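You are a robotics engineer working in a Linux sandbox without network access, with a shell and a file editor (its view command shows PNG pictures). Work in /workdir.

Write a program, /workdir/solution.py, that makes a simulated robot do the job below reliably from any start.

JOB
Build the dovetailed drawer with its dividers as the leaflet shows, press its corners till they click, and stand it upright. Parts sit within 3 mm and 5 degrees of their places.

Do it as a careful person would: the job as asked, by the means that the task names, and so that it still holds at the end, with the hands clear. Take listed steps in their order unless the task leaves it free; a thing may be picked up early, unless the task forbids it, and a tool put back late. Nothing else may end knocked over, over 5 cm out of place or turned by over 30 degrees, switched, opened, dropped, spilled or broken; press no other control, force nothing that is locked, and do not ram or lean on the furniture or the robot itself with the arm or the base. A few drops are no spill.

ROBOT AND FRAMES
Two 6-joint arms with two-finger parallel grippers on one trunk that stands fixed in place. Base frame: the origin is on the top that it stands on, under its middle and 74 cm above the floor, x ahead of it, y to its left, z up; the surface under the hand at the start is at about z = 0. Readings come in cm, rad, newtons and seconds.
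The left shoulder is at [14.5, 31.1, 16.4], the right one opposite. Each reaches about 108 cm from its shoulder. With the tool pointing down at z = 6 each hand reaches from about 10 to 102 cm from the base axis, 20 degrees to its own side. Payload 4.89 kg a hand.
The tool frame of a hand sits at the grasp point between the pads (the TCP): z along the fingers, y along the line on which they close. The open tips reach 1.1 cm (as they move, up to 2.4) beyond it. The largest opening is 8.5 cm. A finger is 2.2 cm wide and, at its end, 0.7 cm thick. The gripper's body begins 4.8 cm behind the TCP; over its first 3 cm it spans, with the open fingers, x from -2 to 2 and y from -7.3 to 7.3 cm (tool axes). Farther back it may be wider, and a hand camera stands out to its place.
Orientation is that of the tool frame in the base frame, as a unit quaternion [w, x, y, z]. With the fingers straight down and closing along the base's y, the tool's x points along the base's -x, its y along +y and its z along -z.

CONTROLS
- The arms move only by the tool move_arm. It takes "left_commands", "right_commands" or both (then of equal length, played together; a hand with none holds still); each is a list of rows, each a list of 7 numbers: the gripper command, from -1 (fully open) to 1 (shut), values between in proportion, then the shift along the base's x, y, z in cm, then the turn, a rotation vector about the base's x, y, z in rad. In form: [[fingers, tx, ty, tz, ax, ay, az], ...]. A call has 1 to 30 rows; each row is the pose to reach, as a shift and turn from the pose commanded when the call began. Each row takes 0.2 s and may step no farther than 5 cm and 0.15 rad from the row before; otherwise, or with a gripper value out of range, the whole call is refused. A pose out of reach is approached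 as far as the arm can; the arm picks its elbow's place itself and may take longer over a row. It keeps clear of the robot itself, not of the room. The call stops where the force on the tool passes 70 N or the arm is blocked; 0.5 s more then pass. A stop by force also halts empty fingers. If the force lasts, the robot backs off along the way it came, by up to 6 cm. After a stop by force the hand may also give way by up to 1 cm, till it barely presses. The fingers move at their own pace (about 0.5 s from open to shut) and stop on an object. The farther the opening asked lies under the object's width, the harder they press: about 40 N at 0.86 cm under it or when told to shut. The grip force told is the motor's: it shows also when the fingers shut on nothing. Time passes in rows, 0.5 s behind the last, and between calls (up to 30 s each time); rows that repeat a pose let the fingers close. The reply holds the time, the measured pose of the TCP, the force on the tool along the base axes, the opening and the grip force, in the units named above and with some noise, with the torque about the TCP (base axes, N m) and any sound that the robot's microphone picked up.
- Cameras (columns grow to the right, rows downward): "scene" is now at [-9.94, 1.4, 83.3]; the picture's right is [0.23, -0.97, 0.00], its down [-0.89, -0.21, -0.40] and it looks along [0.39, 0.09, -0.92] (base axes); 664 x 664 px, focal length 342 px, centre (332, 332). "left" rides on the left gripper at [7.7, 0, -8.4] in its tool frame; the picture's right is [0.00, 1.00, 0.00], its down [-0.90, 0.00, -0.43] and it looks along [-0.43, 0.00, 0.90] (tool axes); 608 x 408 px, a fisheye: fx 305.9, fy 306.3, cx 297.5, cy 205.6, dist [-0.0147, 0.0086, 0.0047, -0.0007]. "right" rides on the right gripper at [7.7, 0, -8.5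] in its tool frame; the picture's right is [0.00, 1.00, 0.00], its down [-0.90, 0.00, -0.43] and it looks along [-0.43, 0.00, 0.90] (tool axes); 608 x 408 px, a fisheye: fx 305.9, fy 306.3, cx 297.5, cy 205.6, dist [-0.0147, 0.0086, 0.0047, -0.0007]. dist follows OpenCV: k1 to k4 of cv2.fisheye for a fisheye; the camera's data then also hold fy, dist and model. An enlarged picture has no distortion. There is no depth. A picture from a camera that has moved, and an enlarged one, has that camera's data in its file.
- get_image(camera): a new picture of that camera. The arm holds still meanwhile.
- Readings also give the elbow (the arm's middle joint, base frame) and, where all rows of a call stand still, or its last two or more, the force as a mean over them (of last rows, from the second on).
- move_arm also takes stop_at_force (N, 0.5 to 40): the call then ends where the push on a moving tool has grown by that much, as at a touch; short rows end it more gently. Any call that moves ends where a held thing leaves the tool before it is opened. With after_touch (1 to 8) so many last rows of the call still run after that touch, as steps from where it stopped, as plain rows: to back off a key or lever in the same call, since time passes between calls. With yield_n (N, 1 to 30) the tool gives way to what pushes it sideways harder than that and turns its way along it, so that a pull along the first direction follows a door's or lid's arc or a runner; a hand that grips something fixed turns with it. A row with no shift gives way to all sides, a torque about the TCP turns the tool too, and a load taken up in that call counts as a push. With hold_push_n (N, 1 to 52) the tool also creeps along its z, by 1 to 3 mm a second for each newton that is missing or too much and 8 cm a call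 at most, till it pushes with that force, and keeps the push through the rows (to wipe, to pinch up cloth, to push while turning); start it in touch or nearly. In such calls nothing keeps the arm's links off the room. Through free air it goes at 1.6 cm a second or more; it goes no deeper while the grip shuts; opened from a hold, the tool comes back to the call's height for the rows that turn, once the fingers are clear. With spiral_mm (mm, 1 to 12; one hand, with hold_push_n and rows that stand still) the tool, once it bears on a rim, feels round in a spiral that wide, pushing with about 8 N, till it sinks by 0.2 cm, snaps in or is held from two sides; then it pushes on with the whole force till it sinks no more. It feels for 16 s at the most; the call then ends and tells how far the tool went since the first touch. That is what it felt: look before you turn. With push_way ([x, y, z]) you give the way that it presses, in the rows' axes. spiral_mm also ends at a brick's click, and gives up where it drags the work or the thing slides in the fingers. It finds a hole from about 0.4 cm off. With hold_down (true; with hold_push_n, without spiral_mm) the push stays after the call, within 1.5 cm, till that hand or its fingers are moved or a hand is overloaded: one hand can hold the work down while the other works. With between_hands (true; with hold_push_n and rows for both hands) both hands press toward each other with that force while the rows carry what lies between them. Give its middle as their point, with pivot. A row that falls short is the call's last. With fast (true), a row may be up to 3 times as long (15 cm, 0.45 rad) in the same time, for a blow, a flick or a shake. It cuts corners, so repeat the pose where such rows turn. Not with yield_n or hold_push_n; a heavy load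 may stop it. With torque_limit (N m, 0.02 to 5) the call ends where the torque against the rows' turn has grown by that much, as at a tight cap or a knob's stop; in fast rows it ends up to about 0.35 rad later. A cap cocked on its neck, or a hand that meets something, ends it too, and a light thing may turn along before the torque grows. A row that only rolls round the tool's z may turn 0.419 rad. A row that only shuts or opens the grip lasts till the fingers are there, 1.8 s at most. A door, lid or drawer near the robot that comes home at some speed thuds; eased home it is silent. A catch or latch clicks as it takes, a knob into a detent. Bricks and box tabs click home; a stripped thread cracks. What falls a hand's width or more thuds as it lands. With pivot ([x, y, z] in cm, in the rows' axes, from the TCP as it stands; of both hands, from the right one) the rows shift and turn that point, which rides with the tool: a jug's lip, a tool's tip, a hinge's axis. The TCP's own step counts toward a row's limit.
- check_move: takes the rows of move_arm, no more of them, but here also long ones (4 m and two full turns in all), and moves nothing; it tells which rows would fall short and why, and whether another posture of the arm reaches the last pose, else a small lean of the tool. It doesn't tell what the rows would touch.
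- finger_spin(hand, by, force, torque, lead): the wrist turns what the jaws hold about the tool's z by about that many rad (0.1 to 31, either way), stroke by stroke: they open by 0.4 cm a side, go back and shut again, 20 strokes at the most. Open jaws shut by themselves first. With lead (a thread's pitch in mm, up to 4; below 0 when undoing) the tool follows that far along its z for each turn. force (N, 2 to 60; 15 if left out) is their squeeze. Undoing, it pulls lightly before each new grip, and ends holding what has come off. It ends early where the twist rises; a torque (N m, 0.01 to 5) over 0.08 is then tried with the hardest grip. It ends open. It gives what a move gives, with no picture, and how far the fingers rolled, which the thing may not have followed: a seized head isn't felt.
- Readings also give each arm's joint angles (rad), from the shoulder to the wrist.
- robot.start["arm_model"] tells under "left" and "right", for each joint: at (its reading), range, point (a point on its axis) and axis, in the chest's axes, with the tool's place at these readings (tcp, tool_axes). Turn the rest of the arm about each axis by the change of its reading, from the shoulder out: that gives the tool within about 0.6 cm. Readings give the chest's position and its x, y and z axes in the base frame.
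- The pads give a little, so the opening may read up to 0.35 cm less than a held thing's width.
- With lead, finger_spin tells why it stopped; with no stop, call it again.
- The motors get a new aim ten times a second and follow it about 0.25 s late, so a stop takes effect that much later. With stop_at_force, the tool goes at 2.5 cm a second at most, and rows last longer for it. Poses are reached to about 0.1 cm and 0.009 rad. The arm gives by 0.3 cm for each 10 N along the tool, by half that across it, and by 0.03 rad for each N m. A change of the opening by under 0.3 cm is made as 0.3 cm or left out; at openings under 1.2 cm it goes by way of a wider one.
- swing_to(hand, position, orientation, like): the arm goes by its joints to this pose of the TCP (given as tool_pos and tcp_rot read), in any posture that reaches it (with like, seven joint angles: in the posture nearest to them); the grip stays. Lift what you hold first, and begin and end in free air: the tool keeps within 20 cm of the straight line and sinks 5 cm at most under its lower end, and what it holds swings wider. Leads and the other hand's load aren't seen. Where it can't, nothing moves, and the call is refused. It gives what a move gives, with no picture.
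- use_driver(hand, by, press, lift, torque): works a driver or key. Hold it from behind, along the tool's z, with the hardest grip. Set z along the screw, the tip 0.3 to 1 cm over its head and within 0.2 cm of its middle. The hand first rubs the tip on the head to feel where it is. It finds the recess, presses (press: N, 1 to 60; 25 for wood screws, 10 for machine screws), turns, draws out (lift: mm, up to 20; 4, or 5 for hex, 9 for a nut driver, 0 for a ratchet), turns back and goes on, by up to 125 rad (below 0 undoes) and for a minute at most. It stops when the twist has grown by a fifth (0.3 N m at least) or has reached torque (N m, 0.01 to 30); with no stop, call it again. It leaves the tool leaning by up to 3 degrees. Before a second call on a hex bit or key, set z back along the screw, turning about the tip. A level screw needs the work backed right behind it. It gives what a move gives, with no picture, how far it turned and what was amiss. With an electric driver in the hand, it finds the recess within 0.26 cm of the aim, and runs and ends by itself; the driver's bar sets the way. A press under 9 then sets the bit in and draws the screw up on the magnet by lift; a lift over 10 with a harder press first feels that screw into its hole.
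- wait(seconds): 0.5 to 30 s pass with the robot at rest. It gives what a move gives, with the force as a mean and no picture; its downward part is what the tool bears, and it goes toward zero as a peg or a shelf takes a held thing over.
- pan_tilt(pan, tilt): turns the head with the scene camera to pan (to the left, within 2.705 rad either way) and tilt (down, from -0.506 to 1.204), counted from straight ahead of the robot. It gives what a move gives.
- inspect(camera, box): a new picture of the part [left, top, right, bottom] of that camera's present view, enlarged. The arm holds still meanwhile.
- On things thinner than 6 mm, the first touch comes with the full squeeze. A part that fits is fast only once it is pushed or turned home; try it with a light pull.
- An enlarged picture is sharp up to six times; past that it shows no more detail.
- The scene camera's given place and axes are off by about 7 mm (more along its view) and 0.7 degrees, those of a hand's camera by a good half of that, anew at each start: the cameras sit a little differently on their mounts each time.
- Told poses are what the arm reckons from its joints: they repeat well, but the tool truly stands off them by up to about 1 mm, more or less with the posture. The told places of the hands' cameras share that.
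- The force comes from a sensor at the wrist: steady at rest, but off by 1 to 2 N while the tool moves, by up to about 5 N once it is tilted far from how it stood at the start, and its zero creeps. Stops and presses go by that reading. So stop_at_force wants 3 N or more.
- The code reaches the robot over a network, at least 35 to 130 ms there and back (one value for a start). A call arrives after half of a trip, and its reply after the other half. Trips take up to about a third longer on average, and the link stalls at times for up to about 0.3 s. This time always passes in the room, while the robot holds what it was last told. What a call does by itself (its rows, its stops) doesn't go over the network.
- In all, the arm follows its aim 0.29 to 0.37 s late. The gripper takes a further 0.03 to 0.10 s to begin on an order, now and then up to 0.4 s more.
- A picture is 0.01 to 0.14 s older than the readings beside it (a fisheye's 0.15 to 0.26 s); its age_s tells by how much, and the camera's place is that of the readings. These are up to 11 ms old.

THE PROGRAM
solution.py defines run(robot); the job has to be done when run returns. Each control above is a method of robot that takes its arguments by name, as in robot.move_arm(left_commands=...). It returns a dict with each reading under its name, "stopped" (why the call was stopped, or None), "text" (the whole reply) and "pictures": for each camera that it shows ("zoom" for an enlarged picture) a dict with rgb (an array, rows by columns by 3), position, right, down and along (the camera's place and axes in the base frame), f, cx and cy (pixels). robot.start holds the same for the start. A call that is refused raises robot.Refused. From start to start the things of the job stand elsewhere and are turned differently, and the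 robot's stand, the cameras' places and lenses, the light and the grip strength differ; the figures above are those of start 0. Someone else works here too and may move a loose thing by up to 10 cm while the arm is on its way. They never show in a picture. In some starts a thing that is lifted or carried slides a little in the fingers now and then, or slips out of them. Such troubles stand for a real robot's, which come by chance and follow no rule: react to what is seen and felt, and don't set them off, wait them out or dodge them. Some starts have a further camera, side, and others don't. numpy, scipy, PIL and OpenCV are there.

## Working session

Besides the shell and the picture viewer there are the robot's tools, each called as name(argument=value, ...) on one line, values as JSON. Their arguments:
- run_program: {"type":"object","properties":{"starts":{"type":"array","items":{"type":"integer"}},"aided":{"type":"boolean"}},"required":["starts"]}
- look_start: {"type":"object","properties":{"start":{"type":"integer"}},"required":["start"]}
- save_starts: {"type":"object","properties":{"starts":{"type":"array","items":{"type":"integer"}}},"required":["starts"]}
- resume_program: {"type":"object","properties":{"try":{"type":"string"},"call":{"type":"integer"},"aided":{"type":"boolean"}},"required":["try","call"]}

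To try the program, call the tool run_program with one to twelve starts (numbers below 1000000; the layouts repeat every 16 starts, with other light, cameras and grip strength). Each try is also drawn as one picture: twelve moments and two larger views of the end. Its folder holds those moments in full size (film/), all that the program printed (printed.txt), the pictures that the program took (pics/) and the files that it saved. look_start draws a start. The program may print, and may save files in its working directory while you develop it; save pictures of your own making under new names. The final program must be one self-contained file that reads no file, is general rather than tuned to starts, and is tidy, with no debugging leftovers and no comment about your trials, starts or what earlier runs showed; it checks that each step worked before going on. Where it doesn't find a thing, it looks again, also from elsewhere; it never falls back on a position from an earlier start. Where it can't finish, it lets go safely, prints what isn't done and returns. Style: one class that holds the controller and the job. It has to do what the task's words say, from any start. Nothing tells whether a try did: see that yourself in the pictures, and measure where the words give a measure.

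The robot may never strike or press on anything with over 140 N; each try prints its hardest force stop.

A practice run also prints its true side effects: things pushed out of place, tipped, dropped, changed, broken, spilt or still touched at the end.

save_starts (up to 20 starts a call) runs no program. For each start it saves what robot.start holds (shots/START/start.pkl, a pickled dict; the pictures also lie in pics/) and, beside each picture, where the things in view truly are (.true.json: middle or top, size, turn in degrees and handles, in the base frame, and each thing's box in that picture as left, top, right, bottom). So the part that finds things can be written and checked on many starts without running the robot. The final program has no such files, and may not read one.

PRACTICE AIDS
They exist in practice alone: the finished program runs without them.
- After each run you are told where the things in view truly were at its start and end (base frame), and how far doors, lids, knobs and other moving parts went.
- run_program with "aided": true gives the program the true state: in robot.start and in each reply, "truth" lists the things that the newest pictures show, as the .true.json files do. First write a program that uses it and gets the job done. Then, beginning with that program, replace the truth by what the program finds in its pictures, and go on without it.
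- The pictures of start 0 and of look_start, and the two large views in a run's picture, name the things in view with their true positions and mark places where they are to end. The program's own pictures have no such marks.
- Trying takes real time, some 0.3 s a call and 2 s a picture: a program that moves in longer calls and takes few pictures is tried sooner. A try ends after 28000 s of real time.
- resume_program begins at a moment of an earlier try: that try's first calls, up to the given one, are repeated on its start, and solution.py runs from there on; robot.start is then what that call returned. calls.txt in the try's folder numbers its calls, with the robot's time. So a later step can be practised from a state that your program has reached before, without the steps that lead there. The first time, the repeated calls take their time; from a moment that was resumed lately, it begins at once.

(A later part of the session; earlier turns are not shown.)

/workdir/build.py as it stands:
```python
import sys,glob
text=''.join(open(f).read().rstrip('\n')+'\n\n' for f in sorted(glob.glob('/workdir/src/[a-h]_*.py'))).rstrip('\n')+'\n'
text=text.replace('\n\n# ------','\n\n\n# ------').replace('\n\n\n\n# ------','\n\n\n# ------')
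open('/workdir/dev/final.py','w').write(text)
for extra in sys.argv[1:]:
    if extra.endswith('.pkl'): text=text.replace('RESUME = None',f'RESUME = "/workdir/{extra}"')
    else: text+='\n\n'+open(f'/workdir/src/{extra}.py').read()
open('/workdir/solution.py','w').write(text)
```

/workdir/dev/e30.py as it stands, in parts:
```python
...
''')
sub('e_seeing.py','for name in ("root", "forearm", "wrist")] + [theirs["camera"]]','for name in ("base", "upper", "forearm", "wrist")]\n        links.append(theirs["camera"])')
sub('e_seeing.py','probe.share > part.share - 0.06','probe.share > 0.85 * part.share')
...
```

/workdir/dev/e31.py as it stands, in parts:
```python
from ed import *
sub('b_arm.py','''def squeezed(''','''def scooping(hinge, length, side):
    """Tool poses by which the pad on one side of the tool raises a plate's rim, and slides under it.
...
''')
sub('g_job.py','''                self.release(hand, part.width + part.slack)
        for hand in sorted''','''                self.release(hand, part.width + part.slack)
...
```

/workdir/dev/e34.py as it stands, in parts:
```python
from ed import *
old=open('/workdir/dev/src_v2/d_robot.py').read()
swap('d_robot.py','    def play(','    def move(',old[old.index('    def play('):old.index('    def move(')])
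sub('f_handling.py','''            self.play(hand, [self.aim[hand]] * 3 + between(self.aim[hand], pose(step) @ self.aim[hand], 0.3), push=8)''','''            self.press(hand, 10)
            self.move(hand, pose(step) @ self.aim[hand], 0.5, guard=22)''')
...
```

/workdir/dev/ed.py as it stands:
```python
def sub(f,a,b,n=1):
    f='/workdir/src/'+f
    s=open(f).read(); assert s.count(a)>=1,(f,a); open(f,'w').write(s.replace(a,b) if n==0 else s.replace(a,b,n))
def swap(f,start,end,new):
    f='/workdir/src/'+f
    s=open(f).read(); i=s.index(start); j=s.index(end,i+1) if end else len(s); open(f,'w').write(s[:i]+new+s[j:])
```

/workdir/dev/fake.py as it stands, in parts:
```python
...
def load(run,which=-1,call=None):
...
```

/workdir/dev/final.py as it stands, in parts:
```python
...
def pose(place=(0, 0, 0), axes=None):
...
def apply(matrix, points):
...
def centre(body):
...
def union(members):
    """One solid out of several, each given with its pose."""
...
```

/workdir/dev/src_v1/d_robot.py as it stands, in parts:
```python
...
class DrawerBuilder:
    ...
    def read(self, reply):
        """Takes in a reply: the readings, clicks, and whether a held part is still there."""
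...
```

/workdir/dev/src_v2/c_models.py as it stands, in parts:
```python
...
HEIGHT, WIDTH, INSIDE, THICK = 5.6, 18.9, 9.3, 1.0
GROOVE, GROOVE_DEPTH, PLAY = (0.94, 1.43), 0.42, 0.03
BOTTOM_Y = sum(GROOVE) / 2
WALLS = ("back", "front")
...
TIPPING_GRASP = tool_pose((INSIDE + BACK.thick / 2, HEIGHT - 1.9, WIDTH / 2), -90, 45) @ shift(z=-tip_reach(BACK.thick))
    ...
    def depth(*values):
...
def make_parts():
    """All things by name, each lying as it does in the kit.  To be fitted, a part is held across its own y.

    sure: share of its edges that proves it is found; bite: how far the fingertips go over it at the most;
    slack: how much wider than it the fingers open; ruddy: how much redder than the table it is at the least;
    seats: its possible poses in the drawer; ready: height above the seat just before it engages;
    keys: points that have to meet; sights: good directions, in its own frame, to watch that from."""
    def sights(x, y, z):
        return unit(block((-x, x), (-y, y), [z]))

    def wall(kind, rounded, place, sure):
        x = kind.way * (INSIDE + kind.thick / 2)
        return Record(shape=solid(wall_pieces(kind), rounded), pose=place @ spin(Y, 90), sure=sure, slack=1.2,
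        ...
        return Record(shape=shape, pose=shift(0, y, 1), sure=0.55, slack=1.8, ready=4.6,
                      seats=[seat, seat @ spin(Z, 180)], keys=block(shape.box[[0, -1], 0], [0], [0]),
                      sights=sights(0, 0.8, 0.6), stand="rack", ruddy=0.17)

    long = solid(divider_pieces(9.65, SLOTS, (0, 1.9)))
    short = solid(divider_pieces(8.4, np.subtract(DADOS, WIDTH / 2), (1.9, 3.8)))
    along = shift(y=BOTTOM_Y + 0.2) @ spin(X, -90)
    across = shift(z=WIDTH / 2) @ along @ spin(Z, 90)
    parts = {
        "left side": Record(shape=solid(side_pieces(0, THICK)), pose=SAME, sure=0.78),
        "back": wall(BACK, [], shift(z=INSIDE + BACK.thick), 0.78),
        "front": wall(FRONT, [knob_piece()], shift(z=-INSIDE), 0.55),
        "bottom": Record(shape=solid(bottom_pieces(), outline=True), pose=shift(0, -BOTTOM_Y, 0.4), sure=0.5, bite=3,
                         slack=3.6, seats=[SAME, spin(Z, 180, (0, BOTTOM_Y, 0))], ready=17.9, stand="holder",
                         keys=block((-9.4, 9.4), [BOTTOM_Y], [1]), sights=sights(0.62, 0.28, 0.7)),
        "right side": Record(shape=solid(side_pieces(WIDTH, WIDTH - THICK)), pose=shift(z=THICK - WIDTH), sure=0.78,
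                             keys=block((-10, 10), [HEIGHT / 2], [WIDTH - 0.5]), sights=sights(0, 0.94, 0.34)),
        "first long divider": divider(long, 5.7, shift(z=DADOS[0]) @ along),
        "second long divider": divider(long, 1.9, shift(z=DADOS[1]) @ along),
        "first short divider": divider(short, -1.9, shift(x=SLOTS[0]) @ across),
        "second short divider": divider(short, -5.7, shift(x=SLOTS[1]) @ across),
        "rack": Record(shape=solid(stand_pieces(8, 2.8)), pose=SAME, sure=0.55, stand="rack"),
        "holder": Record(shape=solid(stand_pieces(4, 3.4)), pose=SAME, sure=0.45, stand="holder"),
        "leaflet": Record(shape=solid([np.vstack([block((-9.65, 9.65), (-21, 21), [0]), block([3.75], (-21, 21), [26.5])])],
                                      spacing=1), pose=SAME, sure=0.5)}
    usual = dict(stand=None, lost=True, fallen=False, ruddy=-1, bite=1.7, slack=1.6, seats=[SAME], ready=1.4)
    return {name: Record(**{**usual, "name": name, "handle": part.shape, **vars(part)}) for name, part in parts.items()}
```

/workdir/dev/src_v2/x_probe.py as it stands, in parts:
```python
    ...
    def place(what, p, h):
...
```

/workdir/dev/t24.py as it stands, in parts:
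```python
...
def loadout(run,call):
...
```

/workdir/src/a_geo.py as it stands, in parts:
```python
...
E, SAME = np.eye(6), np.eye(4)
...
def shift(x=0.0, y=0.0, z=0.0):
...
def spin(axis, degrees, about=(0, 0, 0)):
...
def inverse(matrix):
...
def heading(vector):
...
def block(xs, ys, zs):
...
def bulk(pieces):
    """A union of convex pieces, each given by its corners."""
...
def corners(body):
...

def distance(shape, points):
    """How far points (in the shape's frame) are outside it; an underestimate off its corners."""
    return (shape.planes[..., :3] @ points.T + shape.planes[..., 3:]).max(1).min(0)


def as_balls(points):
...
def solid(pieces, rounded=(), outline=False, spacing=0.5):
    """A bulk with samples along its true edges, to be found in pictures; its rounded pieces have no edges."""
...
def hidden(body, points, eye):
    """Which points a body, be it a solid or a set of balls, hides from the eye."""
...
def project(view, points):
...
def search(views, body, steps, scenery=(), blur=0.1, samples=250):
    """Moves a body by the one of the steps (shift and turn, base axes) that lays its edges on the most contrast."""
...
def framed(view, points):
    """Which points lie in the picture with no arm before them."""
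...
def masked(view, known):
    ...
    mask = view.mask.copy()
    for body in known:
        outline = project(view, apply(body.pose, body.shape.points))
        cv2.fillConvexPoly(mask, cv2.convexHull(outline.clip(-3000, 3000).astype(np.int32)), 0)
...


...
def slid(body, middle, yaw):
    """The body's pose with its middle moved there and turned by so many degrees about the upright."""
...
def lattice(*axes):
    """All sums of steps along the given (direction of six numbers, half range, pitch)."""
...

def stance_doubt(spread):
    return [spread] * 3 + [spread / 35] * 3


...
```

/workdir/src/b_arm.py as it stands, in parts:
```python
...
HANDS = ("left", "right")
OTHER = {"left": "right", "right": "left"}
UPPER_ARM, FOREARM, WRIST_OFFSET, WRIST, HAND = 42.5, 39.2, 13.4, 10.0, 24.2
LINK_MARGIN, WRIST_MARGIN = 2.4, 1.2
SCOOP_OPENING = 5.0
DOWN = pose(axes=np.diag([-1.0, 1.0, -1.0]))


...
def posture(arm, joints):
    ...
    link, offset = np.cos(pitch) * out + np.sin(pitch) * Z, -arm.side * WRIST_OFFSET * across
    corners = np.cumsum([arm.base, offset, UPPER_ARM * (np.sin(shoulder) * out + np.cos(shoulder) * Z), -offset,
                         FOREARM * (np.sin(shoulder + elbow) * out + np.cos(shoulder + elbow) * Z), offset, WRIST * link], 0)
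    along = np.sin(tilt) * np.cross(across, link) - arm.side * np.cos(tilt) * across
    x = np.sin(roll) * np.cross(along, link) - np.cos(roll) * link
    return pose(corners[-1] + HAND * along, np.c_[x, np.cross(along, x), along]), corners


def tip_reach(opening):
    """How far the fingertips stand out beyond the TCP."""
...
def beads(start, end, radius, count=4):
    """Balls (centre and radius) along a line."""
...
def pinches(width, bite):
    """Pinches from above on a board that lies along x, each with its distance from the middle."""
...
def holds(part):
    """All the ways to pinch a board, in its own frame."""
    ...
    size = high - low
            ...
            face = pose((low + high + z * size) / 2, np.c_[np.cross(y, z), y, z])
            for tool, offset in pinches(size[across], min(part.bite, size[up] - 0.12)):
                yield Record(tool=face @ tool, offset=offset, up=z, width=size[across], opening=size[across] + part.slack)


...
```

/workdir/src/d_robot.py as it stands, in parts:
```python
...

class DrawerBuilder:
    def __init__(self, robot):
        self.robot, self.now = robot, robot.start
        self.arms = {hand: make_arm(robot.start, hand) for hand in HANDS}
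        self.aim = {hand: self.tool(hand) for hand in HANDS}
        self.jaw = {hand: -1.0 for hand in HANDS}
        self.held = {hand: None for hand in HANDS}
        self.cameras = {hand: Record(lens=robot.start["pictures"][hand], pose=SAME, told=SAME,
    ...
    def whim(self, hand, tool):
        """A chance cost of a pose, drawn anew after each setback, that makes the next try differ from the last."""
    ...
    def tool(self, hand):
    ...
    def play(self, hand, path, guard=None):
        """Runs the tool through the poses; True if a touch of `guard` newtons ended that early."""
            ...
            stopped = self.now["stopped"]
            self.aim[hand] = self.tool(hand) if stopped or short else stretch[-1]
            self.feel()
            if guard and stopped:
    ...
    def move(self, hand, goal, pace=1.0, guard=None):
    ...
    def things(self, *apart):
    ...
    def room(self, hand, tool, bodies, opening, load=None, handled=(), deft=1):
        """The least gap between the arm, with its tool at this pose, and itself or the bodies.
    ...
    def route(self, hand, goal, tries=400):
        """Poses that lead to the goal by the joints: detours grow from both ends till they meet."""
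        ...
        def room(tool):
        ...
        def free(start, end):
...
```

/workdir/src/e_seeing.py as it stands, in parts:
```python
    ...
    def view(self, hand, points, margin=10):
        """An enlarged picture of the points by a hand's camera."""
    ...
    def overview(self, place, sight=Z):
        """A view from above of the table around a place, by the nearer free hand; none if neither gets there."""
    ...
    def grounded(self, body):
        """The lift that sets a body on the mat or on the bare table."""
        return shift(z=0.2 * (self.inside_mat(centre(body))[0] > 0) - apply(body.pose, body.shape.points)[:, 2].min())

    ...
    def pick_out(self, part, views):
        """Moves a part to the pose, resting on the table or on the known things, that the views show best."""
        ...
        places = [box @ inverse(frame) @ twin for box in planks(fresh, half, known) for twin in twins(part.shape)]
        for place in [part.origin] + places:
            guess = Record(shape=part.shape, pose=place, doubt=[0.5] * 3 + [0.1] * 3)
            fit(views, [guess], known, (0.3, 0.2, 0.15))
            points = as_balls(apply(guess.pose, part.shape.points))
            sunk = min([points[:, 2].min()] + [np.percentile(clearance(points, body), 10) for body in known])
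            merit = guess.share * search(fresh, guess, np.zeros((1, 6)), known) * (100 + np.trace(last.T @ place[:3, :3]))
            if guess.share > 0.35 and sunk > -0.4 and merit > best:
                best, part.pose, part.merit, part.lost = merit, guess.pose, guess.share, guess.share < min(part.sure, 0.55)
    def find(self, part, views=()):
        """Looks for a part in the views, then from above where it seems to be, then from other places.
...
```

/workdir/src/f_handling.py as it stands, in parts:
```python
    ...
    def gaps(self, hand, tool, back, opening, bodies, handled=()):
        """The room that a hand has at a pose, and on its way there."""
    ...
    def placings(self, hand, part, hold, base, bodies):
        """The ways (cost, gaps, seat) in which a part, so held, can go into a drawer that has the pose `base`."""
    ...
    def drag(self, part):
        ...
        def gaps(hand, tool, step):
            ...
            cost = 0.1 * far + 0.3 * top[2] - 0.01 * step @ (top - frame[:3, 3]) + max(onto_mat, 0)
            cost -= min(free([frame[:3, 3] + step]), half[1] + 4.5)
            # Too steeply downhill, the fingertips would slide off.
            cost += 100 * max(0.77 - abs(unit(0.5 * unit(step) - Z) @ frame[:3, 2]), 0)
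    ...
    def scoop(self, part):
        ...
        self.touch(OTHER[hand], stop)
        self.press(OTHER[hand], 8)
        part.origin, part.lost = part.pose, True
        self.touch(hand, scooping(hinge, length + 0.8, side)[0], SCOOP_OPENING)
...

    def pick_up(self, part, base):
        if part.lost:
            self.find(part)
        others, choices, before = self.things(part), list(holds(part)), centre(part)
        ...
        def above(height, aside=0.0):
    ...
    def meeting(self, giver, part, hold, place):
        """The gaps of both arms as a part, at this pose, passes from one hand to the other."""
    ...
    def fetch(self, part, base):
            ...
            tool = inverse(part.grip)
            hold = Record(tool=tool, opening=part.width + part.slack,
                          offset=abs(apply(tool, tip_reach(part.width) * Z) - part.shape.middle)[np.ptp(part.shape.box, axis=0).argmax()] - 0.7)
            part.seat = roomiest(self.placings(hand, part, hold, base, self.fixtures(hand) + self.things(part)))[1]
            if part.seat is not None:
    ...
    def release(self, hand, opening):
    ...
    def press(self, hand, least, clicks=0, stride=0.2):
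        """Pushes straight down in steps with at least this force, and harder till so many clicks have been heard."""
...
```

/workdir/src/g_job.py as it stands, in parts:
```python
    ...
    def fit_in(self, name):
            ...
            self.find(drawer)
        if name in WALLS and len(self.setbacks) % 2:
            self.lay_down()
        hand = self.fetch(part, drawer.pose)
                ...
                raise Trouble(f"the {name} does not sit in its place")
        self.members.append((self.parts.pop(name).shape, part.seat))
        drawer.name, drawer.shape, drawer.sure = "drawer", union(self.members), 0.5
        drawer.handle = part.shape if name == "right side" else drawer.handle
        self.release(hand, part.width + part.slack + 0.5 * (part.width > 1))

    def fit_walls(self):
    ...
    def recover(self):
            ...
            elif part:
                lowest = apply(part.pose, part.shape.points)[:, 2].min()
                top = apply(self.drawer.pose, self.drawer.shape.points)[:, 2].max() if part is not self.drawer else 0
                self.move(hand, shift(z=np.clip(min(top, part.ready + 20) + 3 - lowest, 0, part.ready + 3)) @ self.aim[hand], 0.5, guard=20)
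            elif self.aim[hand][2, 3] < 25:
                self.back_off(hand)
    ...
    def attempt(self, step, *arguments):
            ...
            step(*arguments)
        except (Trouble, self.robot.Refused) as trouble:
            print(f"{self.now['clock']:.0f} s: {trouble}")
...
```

```bash
cd /workdir/dev; cat > e1.py <<'EOF'
from ed import *
sub('d_robot.py','''            self.aim[hand] = self.tool(hand) if stopped or short else stretch[-1]
''','''            self.aim[hand] = self.tool(hand) if short else stretch[-1]
            if stopped:
                self.aim = {side: self.tool(side) for side in HANDS}
''')
sub('f_handling.py','''        self.press(OTHER[hand], 8)
''','')
sub('f_handling.py','''            cost -= min(free([frame[:3, 3] + step]), half[1] + 4.5)
''','''            cost += 0.15 * max(np.linalg.norm(frame[:3, 3] + step - BOTH_REACH) - 15, 0)
            cost -= min(free([frame[:3, 3] + step]), half[1] + 4.5)
''')
sub('b_arm.py','SCOOP_OPENING = 5.0\n','SCOOP_OPENING = 5.0\nBOTH_REACH = (42, 0, 0)  # a place on the table where both hands work well\n')
sub('e_seeing.py','''        for place in [part.origin] + places:
''','''        for place in [part.origin] + [self.drawer.pose @ seat for seat in part.seats] + places:
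''')
sub('e_seeing.py','if guess.share > 0.35 and sunk','if guess.share > part.faint and sunk')
sub('c_models.py','''    sure: share of its edges that proves it is found; bite: how far the fingertips go over it at the most;
''','''    sure: share of its edges that proves it is found; faint: the least share that counts once it has fallen;
    bite: how far the fingertips go over it at the most;
''')
sub('c_models.py','usual = dict(stand=None, lost=True, fallen=False, ruddy=-1,','usual = dict(stand=None, lost=True, fallen=False, faint=0.35, ruddy=-1,')
sub('c_models.py','sure=0.5, bite=3,','sure=0.5, faint=0.58, bite=3,')
sub('g_job.py','''        self.members.append((self.parts.pop(name).shape, part.seat))
        drawer.name, drawer.shape, drawer.sure = "drawer", union(self.members), 0.5
        drawer.handle = part.shape if name == "right side" else drawer.handle
        self.release(hand, part.width + part.slack + 0.5 * (part.width > 1))
''','''        self.join(part)
        self.release(hand, part.width + part.slack + 0.5 * (part.width > 1))

    def join(self, part):
        """Counts a part that sits in its seat as one with the drawer."""
        drawer = self.drawer
        self.members.append((self.parts.pop(part.name).shape, part.seat))
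        drawer.name, drawer.shape, drawer.sure = "drawer", union(self.members), 0.5
        drawer.handle = part.shape if part.name == "right side" else drawer.handle
''')
sub('g_job.py','''        if name in WALLS and len(self.setbacks) % 2:
''','''        if part.lost and name == "bottom":
            # Dropped right over its grooves, it slides home by itself.
            self.find(part)
            if np.linalg.norm(centre(part) - apply(drawer.pose @ part.seats[0], part.shape.middle)) < 0.3:
                part.seat = part.seats[0]
                self.join(part)
                return
        if name in WALLS and len(self.setbacks) % 2:
''')
EOF
python3 e1.py; cd ..; python3 build.py; cd dev; cat redo.py | head -30; cat > t25.py <<'EOF'
from t24 import *
import glob
for f in sorted(glob.glob('/workdir/runs/051_*/out_*.pkl')):
    run=f.split('/')[-2]; call=int(f[-8:-4])
    if not any(k in run for k in sys.argv[1:]): continue
    state,name,views,true=pickle.load(open(f,'rb'))
    b,p=loadout(run,call)
    views=[Record(**{**vars(v),'image':np.float32(v.image),'mask':np.float32(v.mask)}) for v in views]
    p.faint=0.58 if name=='bottom' else 0.35
    old=centre(p),p.merit
    p.lost,p.merit=True,0
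    b.pick_out(p,views)
    print(run,call,name,old,'->',centre(p),p.merit,p.lost,'seat off',np.linalg.norm(centre(p)-apply(b.drawer.pose@p.seats[0],p.shape.middle)),flush=True)
EOF
python3 t25.py 55 66 75 70
```

```text
from fake import *
import final
def pic(run,call):
    kinds=[l.split()[-1] for l in open(f'/workdir/runs/{run}/calls.txt')]
    k=sum(x=='inspect' for x in kinds[:call])-1
    f=sorted(glob.glob(f'/workdir/runs/{run}/pics/*_zoom.json'),key=lambda f:int(f.split('/')[-1].split('_')[0]))[k]
    d=json.load(open(f)); d['rgb']=np.array(Image.open(f[:-4]+'png').convert('RGB')); return d
def put(b,hand,tool,opening):
    b.aim[hand]=tool; b.now={**b.now,hand+'_tool_pos':tool[:3,3],hand+'_tcp_rot':np.roll(Rotation.from_matrix(tool[:3,:3]).as_quat(),1),hand+'_gripper_width':opening}
def where(b,run,call,hand,opening):
    put(b,hand,camera_pose(pic(run,call))@inverse(b.cameras[hand].eye),opening)
def review(b,run,call,hand,spread=0.01):
    v=make_view(pic(run,call),b.cameras[hand],spread); v.screens=b.screens(hand,b.tool(hand)); return v
051_start55 143 bottom (array([36.81, -6.75,  0.09]), 0.5101294181288952) -> [33.97  7.08  9.62] 0.8994241699173837 False seat off 0.23221871083130222
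051_start55 159 bottom (array([37.7 , -5.93,  0.03]), 0.4639188492259139) -> [34.09  7.13  9.65] 0.8111022383540502 False seat off 0.10868834979653078
051_start55 166 bottom (array([37.66, -5.95,  0.  ]), 0.4435208977197666) -> [34.31  7.12  9.76] 0.6855800096425924 False seat off 0.19170277949816825
051_start55 184 bottom (array([37.66, -5.86,  0.07]), 0.4641066326999022) -> [33.99  7.12  9.73] 0.8187095241978354 False seat off 0.22492486093540887
051_start66 150 bottom (array([37.63,  4.13,  0.06]), 0.4305077130132762) -> [30.36 15.48  9.69] 0.7465419244585259 False seat off 0.05078494218735526
051_start66 156 bottom (array([36.87, 16.68, -0.05]), 0.388630500377993) -> [36.87 16.68 -0.05] 0 True seat off 11.748829677970877
051_start66 162 bottom (array([26.33,  4.14,  0.01]), 0.466561558562007) -> [30.39 15.49  9.68] 0.6738303697732257 False seat off 0.02467990810037984
051_start66 168 bottom (array([36.85, 16.72,  0.03]), 0.41740027066813623) -> [30.18 15.41  9.47] 0.5907115203186323 False seat off 0.3328920496641128
051_start70 113 front (array([35.45, 21.28,  0.68]), 0.8337679947587342) -> [35.45 21.28  0.67] 0.8340237196123664 False seat off 24.34206562993939
051_start70 165 bottom (array([33.85, -1.39,  1.14]), 0.9145898384507596) -> [33.85 -1.39  1.14] 0.914580101102295 False seat off 11.023241396908729
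051_start70 180 bottom (array([34.1 , -1.5 ,  1.13]), 0.9110421291893814) -> [34.1  -1.5   1.13] 0.9110166020522048 False seat off 11.117269769908589
051_start70 195 bottom (array([34.14, -1.47,  1.14]), 0.9279639096593953) -> [34.14 -1.47  1.14] 0.9280004927502946 False seat off 11.093004737525904
051_start70 210 bottom (array([34.2 , -1.5 ,  1.13]), 0.9200660358735647) -> [34.2  -1.5   1.13] 0.9198611039218282 False seat off 11.123246672365832
051_start75 137 bottom (array([40.21, -7.12,  2.28]), 0.9802362508973425) -> [40.21 -7.12  2.28] 0.9802284125074294 False seat off 21.793341622324306
051_start75 155 bottom (array([45.29, -7.21,  2.48]), 0.9646438625038286) -> [45.29 -7.21  2.48] 0.964665252835841 False seat off 22.879860019822036
051_start75 172 bottom (array([46.  , -6.94,  2.82]), 0.9580053842891083) -> [46.   -6.94  2.82] 0.9579937835180553 False seat off 22.77260657226502
051_start75 192 bottom (array([46.08, -6.88,  2.79]), 0.9558272263923414) -> [46.08 -6.88  2.79] 0.9536142555632414 False seat off 22.758820865330932
```

```bash
cd /workdir/dev; python3 - <<'EOF'
from ed import *
sub('g_job.py','part.shape.middle)) < 0.3:','part.shape.middle)) < 0.5:')
EOF
cd ..; python3 build.py; awk 'length>120{print FILENAME":"FNR": "$0}' src/[a-h]_*.py; python3 -m pyflakes solution.py 2>&1 | head; python3 - <<'EOF'
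import ast,re
s=open('/workdir/solution.py').read()
t=ast.parse(s)
names=[n.name for n in ast.walk(t) if isinstance(n,(ast.FunctionDef,ast.ClassDef))]+[x.id for n in t.body if isinstance(n,ast.Assign) for tg in n.targets for x in ast.walk(tg) if isinstance(x,ast.Name)]
print([n for n in names if len(re.findall(r'\b'+n+r'\b',s))<2])
EOF
```

```text
src/a_geo.py:241:     pixels, normals, reach = (np.concatenate([getattr(e, k) for e in edge_sets]) for k in ("pixels", "normals", "reach"))
src/a_geo.py:387:         cv2.polylines(mask, np.stack([edges.pixels - half, edges.pixels + half], 1).round().astype(np.int32), False, 0, 7)
src/a_geo.py:510:             steps = lattice((np.r_[way, 0, 0, 0], 4, 0.4), (np.r_[np.cross(way, centre(box) - middle), way], 0.24, 0.08))
src/a_geo.py:531:     count, labels, stats, _ = cv2.connectedComponentsWithStats(cv2.morphologyEx(patches, cv2.MORPH_OPEN, np.ones((5, 5))))
src/a_geo.py:586:     return Record(planes=np.vstack(planes), box=block(*zip(box.min(0), box.max(0))), middle=(box.min(0) + box.max(0)) / 2,
src/b_arm.py:52:                          FOREARM * (np.sin(shoulder + elbow) * out + np.cos(shoulder + elbow) * Z), offset, WRIST * link], 0)
src/b_arm.py:105:                                    beads(c[5] - link, c[6] + link, 4), beads(c[6] - 2 * along, c[6] + 6 * along, 4, 3)]),
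src/b_arm.py:135:                 yield Record(tool=face @ tool, offset=offset, up=z, width=size[across], opening=size[across] + part.slack)
src/c_models.py:33:     pieces = [block(depth(GROOVE_DEPTH, wall.thick), (0, HEIGHT), zs), block(depth(0, GROOVE_DEPTH), (0, GROOVE[0]), zs)]
src/c_models.py:104:         "bottom": Record(shape=solid(bottom_pieces(), outline=True), pose=shift(0, -BOTTOM_Y, 0.4), sure=0.5, faint=0.58, bite=3,
src/c_models.py:115:         "leaflet": Record(shape=solid([np.vstack([block((-9.65, 9.65), (-21, 21), [0]), block([3.75], (-21, 21), [26.5])])],
src/c_models.py:117:     usual = dict(stand=None, lost=True, fallen=False, faint=0.35, ruddy=-1, bite=1.7, slack=1.6, seats=[SAME], ready=1.4)
src/d_robot.py:23:         self.unseen = Record(shape=bulk([block((5, 120), (-120, 120), (-1, 20)), block((50, 120), (-120, 120), (0, 28))]),
src/e_seeing.py:42:                     options.append((angle + far / 50 + 0.06 * abs(joints - present).max() + self.whim(hand, eye) / 3, eye))
src/e_seeing.py:47:                 choices.append((cost + 2 * np.any([hidden(body, spots, eye[:3, 3]) for body in screens], 0).mean(), tool))
src/e_seeing.py:84:             search([view], guess, lattice((E[0], 0.6 * far, 0.2), (E[1], 0.6 * far, 0.2), (E[5], 0.06, 0.02)), blur=0.25)
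src/e_seeing.py:88:             merit = np.mean([probe.share * framed(view, apply(probe.pose, probe.shape.points)).mean() for probe in probes])
src/e_seeing.py:97:         views = [view for sight in ((0.3, 0.45, 1), (-0.3, 0, 1), (0.3, -0.45, 1)) for view in self.overview(place, sight)]
src/e_seeing.py:116:             merit = guess.share * search(fresh, guess, np.zeros((1, 6)), known) * (100 + np.trace(last.T @ place[:3, :3]))
src/e_seeing.py:118:                 best, part.pose, part.merit, part.lost = merit, guess.pose, guess.share, guess.share < min(part.sure, 0.55)
src/e_seeing.py:171:                 part.pose = slid(part, centre(part), heading(self.parts["back"].pose[:3, 1]) - heading(part.pose[:3, 1]))
src/e_seeing.py:196:                 search([view], probe, lattice((E[0], 2, 0.25), (E[1], 2, 0.25), (E[2], 1, 0.5), (E[5], 0.06, 0.02)), blur=0.3)
src/e_seeing.py:197:                 view.stance.pose, view.stance.doubt = side.pose @ inverse(probe.pose) @ view.stance.pose, stance_doubt(0.02)
src/e_seeing.py:271:             search(views, drawer, lattice((E[0], 1.2, 0.15), (E[1], 1.2, 0.15), (E[5], 0.06, 0.015)), self.things(), 0.2)
src/f_handling.py:5:         return 2 * (1 + tool[2, 2]) + np.linalg.norm(tool[:2, 3] - self.arms[hand].base[:2]) / 100 + self.whim(hand, tool)
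src/f_handling.py:30:                     ends = [(-0.4 * outward, (), None)] if base is None else self.placings(hand, part, hold, base, bodies)
src/f_handling.py:156:         aside = max((-1, 1), key=lambda way: self.room(hand, above(10, 7 * way), others, hold.opening)) * (hold.width < 0.5)
src/f_handling.py:199:                     options.append((cost + 0.3 * awkward + middle[2] / 30, self.meeting(giver, part, hold, place), (hold, place)))
src/f_handling.py:223:                           offset=abs(apply(tool, tip_reach(part.width) * Z) - part.shape.middle)[np.ptp(part.shape.box, axis=0).argmax()] - 0.7)
src/g_job.py:8:         tools = [standing @ TIPPING_GRASP @ shift(z=-8)] + [standing @ spin(X, angle) @ TIPPING_GRASP for angle in (0, 45, 90)]
src/g_job.py:12:         hand = max(HANDS, key=lambda hand: min(rooms[hand], 2) - np.linalg.norm(self.arms[hand].base - tools[2][:3, 3]) / 100)
src/g_job.py:27:         slanted = {wall.name: [hold for hold in holds(wall) if hold.offset in (0, 3) and hold.tool[:3, 2] @ hold.up > -0.8]
src/g_job.py:126:                 options.append((cost + self.whim(hand, goal), self.gaps(hand, goal, 7 * Z, 8.5, bodies, [drawer]), (hand, tool)))
src/g_job.py:200:                 self.move(hand, shift(z=np.clip(min(top, part.ready + 20) + 3 - lowest, 0, part.ready + 3)) @ self.aim[hand], 0.5, guard=20)
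src/g_job.py:209:                 ways = part.origin @ inverse(part.grip), pose((apply(part.origin, part.shape.middle) - centre(part)) * [1, 1, 0]) @ self.aim[hand]
src/g_job.py:227:         """Tries a step till it works, the more differently the more often the same trouble comes; False if it does not."""
python3.13: No module named pyflakes
['run', '__init__']
```

```bash
cd /workdir/dev; cp -r ../src src_v3; cat > e2.py <<'EOF'
from ed import *
def S(f,a,b): sub(f,a,b)
g='a_geo.py'
S(g,'''    pixels, normals, reach = (np.concatenate([getattr(e, k) for e in edge_sets]) for k in ("pixels", "normals", "reach"))
''','''    pixels, normals, reach = map(np.concatenate, zip(*[(e.pixels, e.normals, e.reach) for e in edge_sets]))
''')
S(g,'''        cv2.polylines(mask, np.stack([edges.pixels - half, edges.pixels + half], 1).round().astype(np.int32), False, 0, 7)
''','''        ends = np.stack([edges.pixels - half, edges.pixels + half], 1)
        cv2.polylines(mask, ends.round().astype(np.int32), False, 0, 7)
''')
S(g,'''            steps = lattice((np.r_[way, 0, 0, 0], 4, 0.4), (np.r_[np.cross(way, centre(box) - middle), way], 0.24, 0.08))
''','''            rolling = np.r_[np.cross(way, centre(box) - middle), way]
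            steps = lattice((np.r_[way, 0, 0, 0], 4, 0.4), (rolling, 0.24, 0.08))
''')
S(g,'''    count, labels, stats, _ = cv2.connectedComponentsWithStats(cv2.morphologyEx(patches, cv2.MORPH_OPEN, np.ones((5, 5))))
''','''    patches = cv2.morphologyEx(patches, cv2.MORPH_OPEN, np.ones((5, 5)))
    count, labels, stats, _ = cv2.connectedComponentsWithStats(patches)
''')
S(g,'''    return Record(planes=np.vstack(planes), box=block(*zip(box.min(0), box.max(0))), middle=(box.min(0) + box.max(0)) / 2,
''','''    low, high = box.min(0), box.max(0)
    return Record(planes=np.vstack(planes), box=block(*zip(low, high)), middle=(low + high) / 2,
''')
g='b_arm.py'
S(g,'''    corners = np.cumsum([arm.base, offset, UPPER_ARM * (np.sin(shoulder) * out + np.cos(shoulder) * Z), -offset,
                         FOREARM * (np.sin(shoulder + elbow) * out + np.cos(shoulder + elbow) * Z), offset, WRIST * link], 0)
''','''    upper, fore = (np.sin(angle) * out + np.cos(angle) * Z for angle in (shoulder, shoulder + elbow))
    line = np.cumsum([arm.base, offset, UPPER_ARM * upper, -offset, FOREARM * fore, offset, WRIST * link], 0)
''')
S(g,'''    return pose(corners[-1] + HAND * along, np.c_[x, np.cross(along, x), along]), corners
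''','''    return pose(line[-1] + HAND * along, np.c_[x, np.cross(along, x), along]), line
''')
S(g,'''                                   beads(c[5] - link, c[6] + link, 4), beads(c[6] - 2 * along, c[6] + 6 * along, 4, 3)]),
''','''                                   beads(c[5] - link, c[6] + link, 4),
                                   beads(c[6] - 2 * along, c[6] + 6 * along, 4, 3)]),
''')
S(g,'''            for tool, offset in pinches(size[across], min(part.bite, size[up] - 0.12)):
                yield Record(tool=face @ tool, offset=offset, up=z, width=size[across], opening=size[across] + part.slack)
''','''            width = size[across]
            for tool, offset in pinches(width, min(part.bite, size[up] - 0.12)):
                yield Record(tool=face @ tool, offset=offset, up=z, width=width, opening=width + part.slack)
''')
g='c_models.py'
S(g,'''    pieces = [block(depth(GROOVE_DEPTH, wall.thick), (0, HEIGHT), zs), block(depth(0, GROOVE_DEPTH), (0, GROOVE[0]), zs)]
''','''    pieces = [block(depth(GROOVE_DEPTH, wall.thick), (0, HEIGHT), zs),
              block(depth(0, GROOVE_DEPTH), (0, GROOVE[0]), zs)]
''')
S(g,'''pose=shift(0, -BOTTOM_Y, 0.4), sure=0.5, faint=0.58, bite=3,
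                         slack=3.6, seats=[SAME, spin(Z, 180, (0, BOTTOM_Y, 0))], ready=17.9, stand="holder",
''','''pose=shift(0, -BOTTOM_Y, 0.4), stand="holder",
                         sure=0.5, faint=0.58, bite=3, slack=3.6,
                         seats=[SAME, spin(Z, 180, (0, BOTTOM_Y, 0))], ready=17.9,
''')
S(g,'''        "leaflet": Record(shape=solid([np.vstack([block((-9.65, 9.65), (-21, 21), [0]), block([3.75], (-21, 21), [26.5])])],
                                      spacing=1), pose=SAME, sure=0.5)}
    usual = dict(stand=None, lost=True, fallen=False, faint=0.35, ruddy=-1, bite=1.7, slack=1.6, seats=[SAME], ready=1.4)
''','''        "leaflet": Record(shape=solid([easel], spacing=1), pose=SAME, sure=0.5)}
    usual = dict(stand=None, lost=True, fallen=False, faint=0.35, ruddy=-1, bite=1.7, slack=1.6, seats=[SAME],
                 ready=1.4)
''')
S(g,'''    parts = {
''','''    easel = np.vstack([block((-9.65, 9.65), (-21, 21), [0]), block([3.75], (-21, 21), [26.5])])
    parts = {
''')
S(g,'''    sure: share of its edges that proves it is found; faint: the least share that counts once it has fallen;
    bite: how far the fingertips go over it at the most;
    slack: how much wider than it the fingers open; ruddy: how much redder than the table it is at the least;
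    seats: its possible poses in the drawer; ready: height above the seat just before it engages;
    keys: points that have to meet; sights: good directions, in its own frame, to watch that from."""
''','''    sure:   the share of its edges that proves it is found
    faint:  the least share that counts once it has fallen
    ruddy:  how much redder than the table it is at the least
    stand:  the holder that it stands in
    bite:   how far the fingertips go over it at the most
    slack:  how much wider than it the fingers open
    seats:  its possible poses in the drawer
    ready:  its height above the seat just before it engages
    keys:   points that have to meet the drawer
    sights: good directions, in its own frame, to watch that from
    """
''')
g='d_robot.py'
S(g,'''        self.unseen = Record(shape=bulk([block((5, 120), (-120, 120), (-1, 20)), block((50, 120), (-120, 120), (0, 28))]),
                             pose=SAME)
''','''        self.unseen = Record(pose=SAME, shape=bulk([block((5, 120), (-120, 120), (-1, 20)),
                                                    block((50, 120), (-120, 120), (0, 28))]))
''')
S(g,'''class DrawerBuilder:
''','''class DrawerBuilder:
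    """Builds the drawer on its left side, tips it upright and sets the dividers in.

    Every part is a model whose edges are fitted to the pictures.  While one hand fits a part, the camera of the
    other watches the joint.  A step that goes wrong raises Trouble and is tried again from what is then seen."""

''')
g='e_seeing.py'
S(g,'''                    options.append((angle + far / 50 + 0.06 * abs(joints - present).max() + self.whim(hand, eye) / 3, eye))
''','''                    cost = angle + far / 50 + 0.06 * abs(joints - present).max() + self.whim(hand, eye) / 3
                    options.append((cost, eye))
''')
S(g,'''                choices.append((cost + 2 * np.any([hidden(body, spots, eye[:3, 3]) for body in screens], 0).mean(), tool))
''','''                covered = np.any([hidden(body, spots, eye[:3, 3]) for body in screens], 0).mean()
                choices.append((cost + 2 * covered, tool))
''')
S(g,'''            search([view], guess, lattice((E[0], 0.6 * far, 0.2), (E[1], 0.6 * far, 0.2), (E[5], 0.06, 0.02)), blur=0.25)
''','''            search([view], guess, slides(0.6 * far, 0.2, 0.02), blur=0.25)
''')
S(g,'''            merit = np.mean([probe.share * framed(view, apply(probe.pose, probe.shape.points)).mean() for probe in probes])
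''','''            merit = np.mean([probe.share * framed(view, edge_points(probe)).mean() for probe in probes])
''')
S(g,'''        views = [view for sight in ((0.3, 0.45, 1), (-0.3, 0, 1), (0.3, -0.45, 1)) for view in self.overview(place, sight)]
''','''        sights = (0.3, 0.45, 1), (-0.3, 0, 1), (0.3, -0.45, 1)
        views = [view for sight in sights for view in self.overview(place, sight)]
''')
S(g,'''            merit = guess.share * search(fresh, guess, np.zeros((1, 6)), known) * (100 + np.trace(last.T @ place[:3, :3]))
''','''            unturned = 100 + np.trace(last.T @ place[:3, :3])
            merit = guess.share * search(fresh, guess, np.zeros((1, 6)), known) * unturned
''')
S(g,'''                best, part.pose, part.merit, part.lost = merit, guess.pose, guess.share, guess.share < min(part.sure, 0.55)
''','''                best, part.pose, part.merit = merit, guess.pose, guess.share
                part.lost = guess.share < min(part.sure, 0.55)
''')
S(g,'''                part.pose = slid(part, centre(part), heading(self.parts["back"].pose[:3, 1]) - heading(part.pose[:3, 1]))
''','''                like_back = heading(self.parts["back"].pose[:3, 1]) - heading(part.pose[:3, 1])
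                part.pose = slid(part, centre(part), like_back)
''')
S(g,'''                search([view], probe, lattice((E[0], 2, 0.25), (E[1], 2, 0.25), (E[2], 1, 0.5), (E[5], 0.06, 0.02)), blur=0.3)
                view.stance.pose, view.stance.doubt = side.pose @ inverse(probe.pose) @ view.stance.pose, stance_doubt(0.02)
''','''                steps = lattice((E[0], 2, 0.25), (E[1], 2, 0.25), (E[2], 1, 0.5), (E[5], 0.06, 0.02))
                search([view], probe, steps, blur=0.3)
                view.stance.pose = side.pose @ inverse(probe.pose) @ view.stance.pose
                view.stance.doubt = stance_doubt(0.02)
''')
S(g,'''            search(views, drawer, lattice((E[0], 1.2, 0.15), (E[1], 1.2, 0.15), (E[5], 0.06, 0.015)), self.things(), 0.2)
''','''            search(views, drawer, slides(1.2, 0.15, 0.015), self.things(), 0.2)
''')
S(g,'apply(body.pose, body.shape.points)[:, 2].min())','edge_points(body)[:, 2].min())')
S(g,'as_balls(apply(guess.pose, part.shape.points))','as_balls(edge_points(guess))')
g='a_geo.py'
S(g,'''def distance(shape, points):''','''def edge_points(body):
    return apply(body.pose, body.shape.points)


def distance(shape, points):''')
S(g,'''def stance_doubt(spread):''','''def slides(half, pitch, turn_pitch):
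    """Small shifts and turns on the table."""
    return lattice((E[0], half, pitch), (E[1], half, pitch), (E[5], 0.06, turn_pitch))


def stance_doubt(spread):''')
S(g,'project(view, apply(body.pose, body.shape.points))','project(view, edge_points(body))')
g='f_handling.py'
S(g,'''        return 2 * (1 + tool[2, 2]) + np.linalg.norm(tool[:2, 3] - self.arms[hand].base[:2]) / 100 + self.whim(hand, tool)
''','''        reach = np.linalg.norm(tool[:2, 3] - self.arms[hand].base[:2])
        return 2 * (1 + tool[2, 2]) + reach / 100 + self.whim(hand, tool)
''')
S(g,'''                    ends = [(-0.4 * outward, (), None)] if base is None else self.placings(hand, part, hold, base, bodies)
''','''                    by_an_end = [(-0.4 * outward, (), None)]
                    ends = by_an_end if base is None else self.placings(hand, part, hold, base, bodies)
''')
S(g,'''        aside = max((-1, 1), key=lambda way: self.room(hand, above(10, 7 * way), others, hold.opening)) * (hold.width < 0.5)
''','''        ways = (-1, 1) if hold.width < 0.5 else [0]
        aside = max(ways, key=lambda way: self.room(hand, above(10, 7 * way), others, hold.opening))
''')
S(g,'''                    options.append((cost + 0.3 * awkward + middle[2] / 30, self.meeting(giver, part, hold, place), (hold, place)))
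''','''                    gaps = self.meeting(giver, part, hold, place)
                    options.append((cost + 0.3 * awkward + middle[2] / 30, gaps, (hold, place)))
''')
S(g,'''            hold = Record(tool=tool, opening=part.width + part.slack,
                          offset=abs(apply(tool, tip_reach(part.width) * Z) - part.shape.middle)[np.ptp(part.shape.box, axis=0).argmax()] - 0.7)
''','''            tips = apply(tool, tip_reach(part.width) * Z) - part.shape.middle
            offset = abs(tips[np.ptp(part.shape.box, axis=0).argmax()]) - 0.7
            hold = Record(tool=tool, opening=part.width + part.slack, offset=offset)
''')
S(g,'''    def pick_up(self, part, base):
''','''    def pick_up(self, part, base):
        """Lifts a part, if possible in a hold in which it can be fitted; tells which hand has it."""
''')
g='g_job.py'
S(g,'''        tools = [standing @ TIPPING_GRASP @ shift(z=-8)] + [standing @ spin(X, angle) @ TIPPING_GRASP for angle in (0, 45, 90)]
        tools.append(tools[-1] @ shift(z=-6))
''','''        tools = [standing @ spin(X, angle) @ TIPPING_GRASP @ shift(z=-back)
                 for angle, back in ((0, 8), (0, 0), (45, 0), (90, 0), (90, 6))]
''')
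S(g,'''        hand = max(HANDS, key=lambda hand: min(rooms[hand], 2) - np.linalg.norm(self.arms[hand].base - tools[2][:3, 3]) / 100)
''','''        reach = {hand: np.linalg.norm(self.arms[hand].base - tools[2][:3, 3]) for hand in HANDS}
        hand = max(HANDS, key=lambda hand: min(rooms[hand], 2) - reach[hand] / 100)
''')
S(g,'''        slanted = {wall.name: [hold for hold in holds(wall) if hold.offset in (0, 3) and hold.tool[:3, 2] @ hold.up > -0.8]
                   for wall in walls}
''','''        slanted = {wall.name: [hold for hold in holds(wall)
                               if hold.offset in (0, 3) and hold.tool[:3, 2] @ hold.up > -0.8] for wall in walls}
''')
S(g,'''                options.append((cost + self.whim(hand, goal), self.gaps(hand, goal, 7 * Z, 8.5, bodies, [drawer]), (hand, tool)))
''','''                gaps = self.gaps(hand, goal, 7 * Z, 8.5, bodies, [drawer])
                options.append((cost + self.whim(hand, goal), gaps, (hand, tool)))
''')
S(g,'''                lowest = apply(part.pose, part.shape.points)[:, 2].min()
                top = apply(self.drawer.pose, self.drawer.shape.points)[:, 2].max() if part is not self.drawer else 0
                self.move(hand, shift(z=np.clip(min(top, part.ready + 20) + 3 - lowest, 0, part.ready + 3)) @ self.aim[hand], 0.5, guard=20)
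''','''                top = edge_points(self.drawer)[:, 2].max() if part is not self.drawer else 0
                lift = np.clip(top + 3 - edge_points(part)[:, 2].min(), 0, part.ready + 3)
                self.move(hand, shift(z=lift) @ self.aim[hand], 0.5, guard=20)
''')
S(g,'''                ways = part.origin @ inverse(part.grip), pose((apply(part.origin, part.shape.middle) - centre(part)) * [1, 1, 0]) @ self.aim[hand]
                self.play(hand, self.route(hand, shift(z=6) @ ways[0]) or self.route(hand, ways[1]) or [])
''','''                as_before = shift(z=6) @ part.origin @ inverse(part.grip)
                as_now = pose((apply(part.origin, part.shape.middle) - centre(part)) * [1, 1, 0]) @ self.aim[hand]
                self.play(hand, self.route(hand, as_before) or self.route(hand, as_now) or [])
''')
S(g,'''"""Tries a step till it works, the more differently the more often the same trouble comes; False if it does not."""''',
'''"""Tries a step again and again, the more differently the more often a trouble comes; True once it works."""''')
S(g,'except (Trouble, self.robot.Refused) as trouble:','except (Trouble, self.robot.Refused, np.linalg.LinAlgError) as trouble:')
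EOF
python3 e2.py; cd ..; python3 build.py; awk 'length>120{print FILENAME":"FNR": "$0}' src/[a-h]_*.py; sed -n 325,345p src/a_geo.py; cd dev; time python3 dry.py 0 5 9 2>&1 | tail -12 | cut -c1-200
```

```text
    body.doubt = np.r_[np.where(upright, 0.02, slide), np.where(upright, slide / 10, 0.015 if body.stand else 0.004)]
    fit(views, [body], scenery, radii, mounts)


def edge_maps(view, sigma):
    """How clearly each pixel shows an edge, at this blur; a map for each of twelve directions, one below the other."""
    octave = round(2 * np.log2(max(sigma, 0.8))) / 2
    if octave not in view.maps:
        smooth = cv2.GaussianBlur(view.image, (0, 0), 2 ** octave)
        dx, dy = (cv2.Sobel(smooth, cv2.CV_32F, *order) * (2 ** octave / 4) for order in ((1, 0), (0, 1)))
        xx, xy, yy = (np.einsum("ijk,ijk->ij", a, b) * view.mask for a, b in ((dx, dx), (dx, dy), (dy, dy)))
        angles = np.arange(12, dtype=np.float32)[:, None, None] * np.pi / 6
        aligned = np.sqrt(np.maximum(1.5 * (xx - yy) * np.cos(angles) + 3 * xy * np.sin(angles) - (xx + yy) / 2, 0))
        aligned /= aligned + 12
        view.maps[octave] = np.vstack(np.uint8(128.5 + 127 * (aligned - aligned.mean(0))))
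    return view.maps[octave]


def search(views, body, steps, scenery=(), blur=0.1, samples=250):
    """Moves a body by the one of the steps (shift and turn, base axes) that lays its edges on the most contrast."""
    score, middle = np.zeros(len(steps)), centre(body)
0 043_start64 True rows 1627 21s site (array([34., 17.]), 10) back (5.7, 5.6, 'second short divider') []
5 042_start37 True rows 1839 25s site (array([28.,  4.]), -10) back (5.6, 5.6, 'first short divider') []
9 043_start73 True rows 1598 22s site (array([30., 13.]), 0) back (5.6, 5.6, 'second short divider') []
real	1m9.188s
user	1m8.878s
sys	0m0.242s
```

```bash
cd /workdir; python3 build.py x_debug
```

```text
(no output)
```

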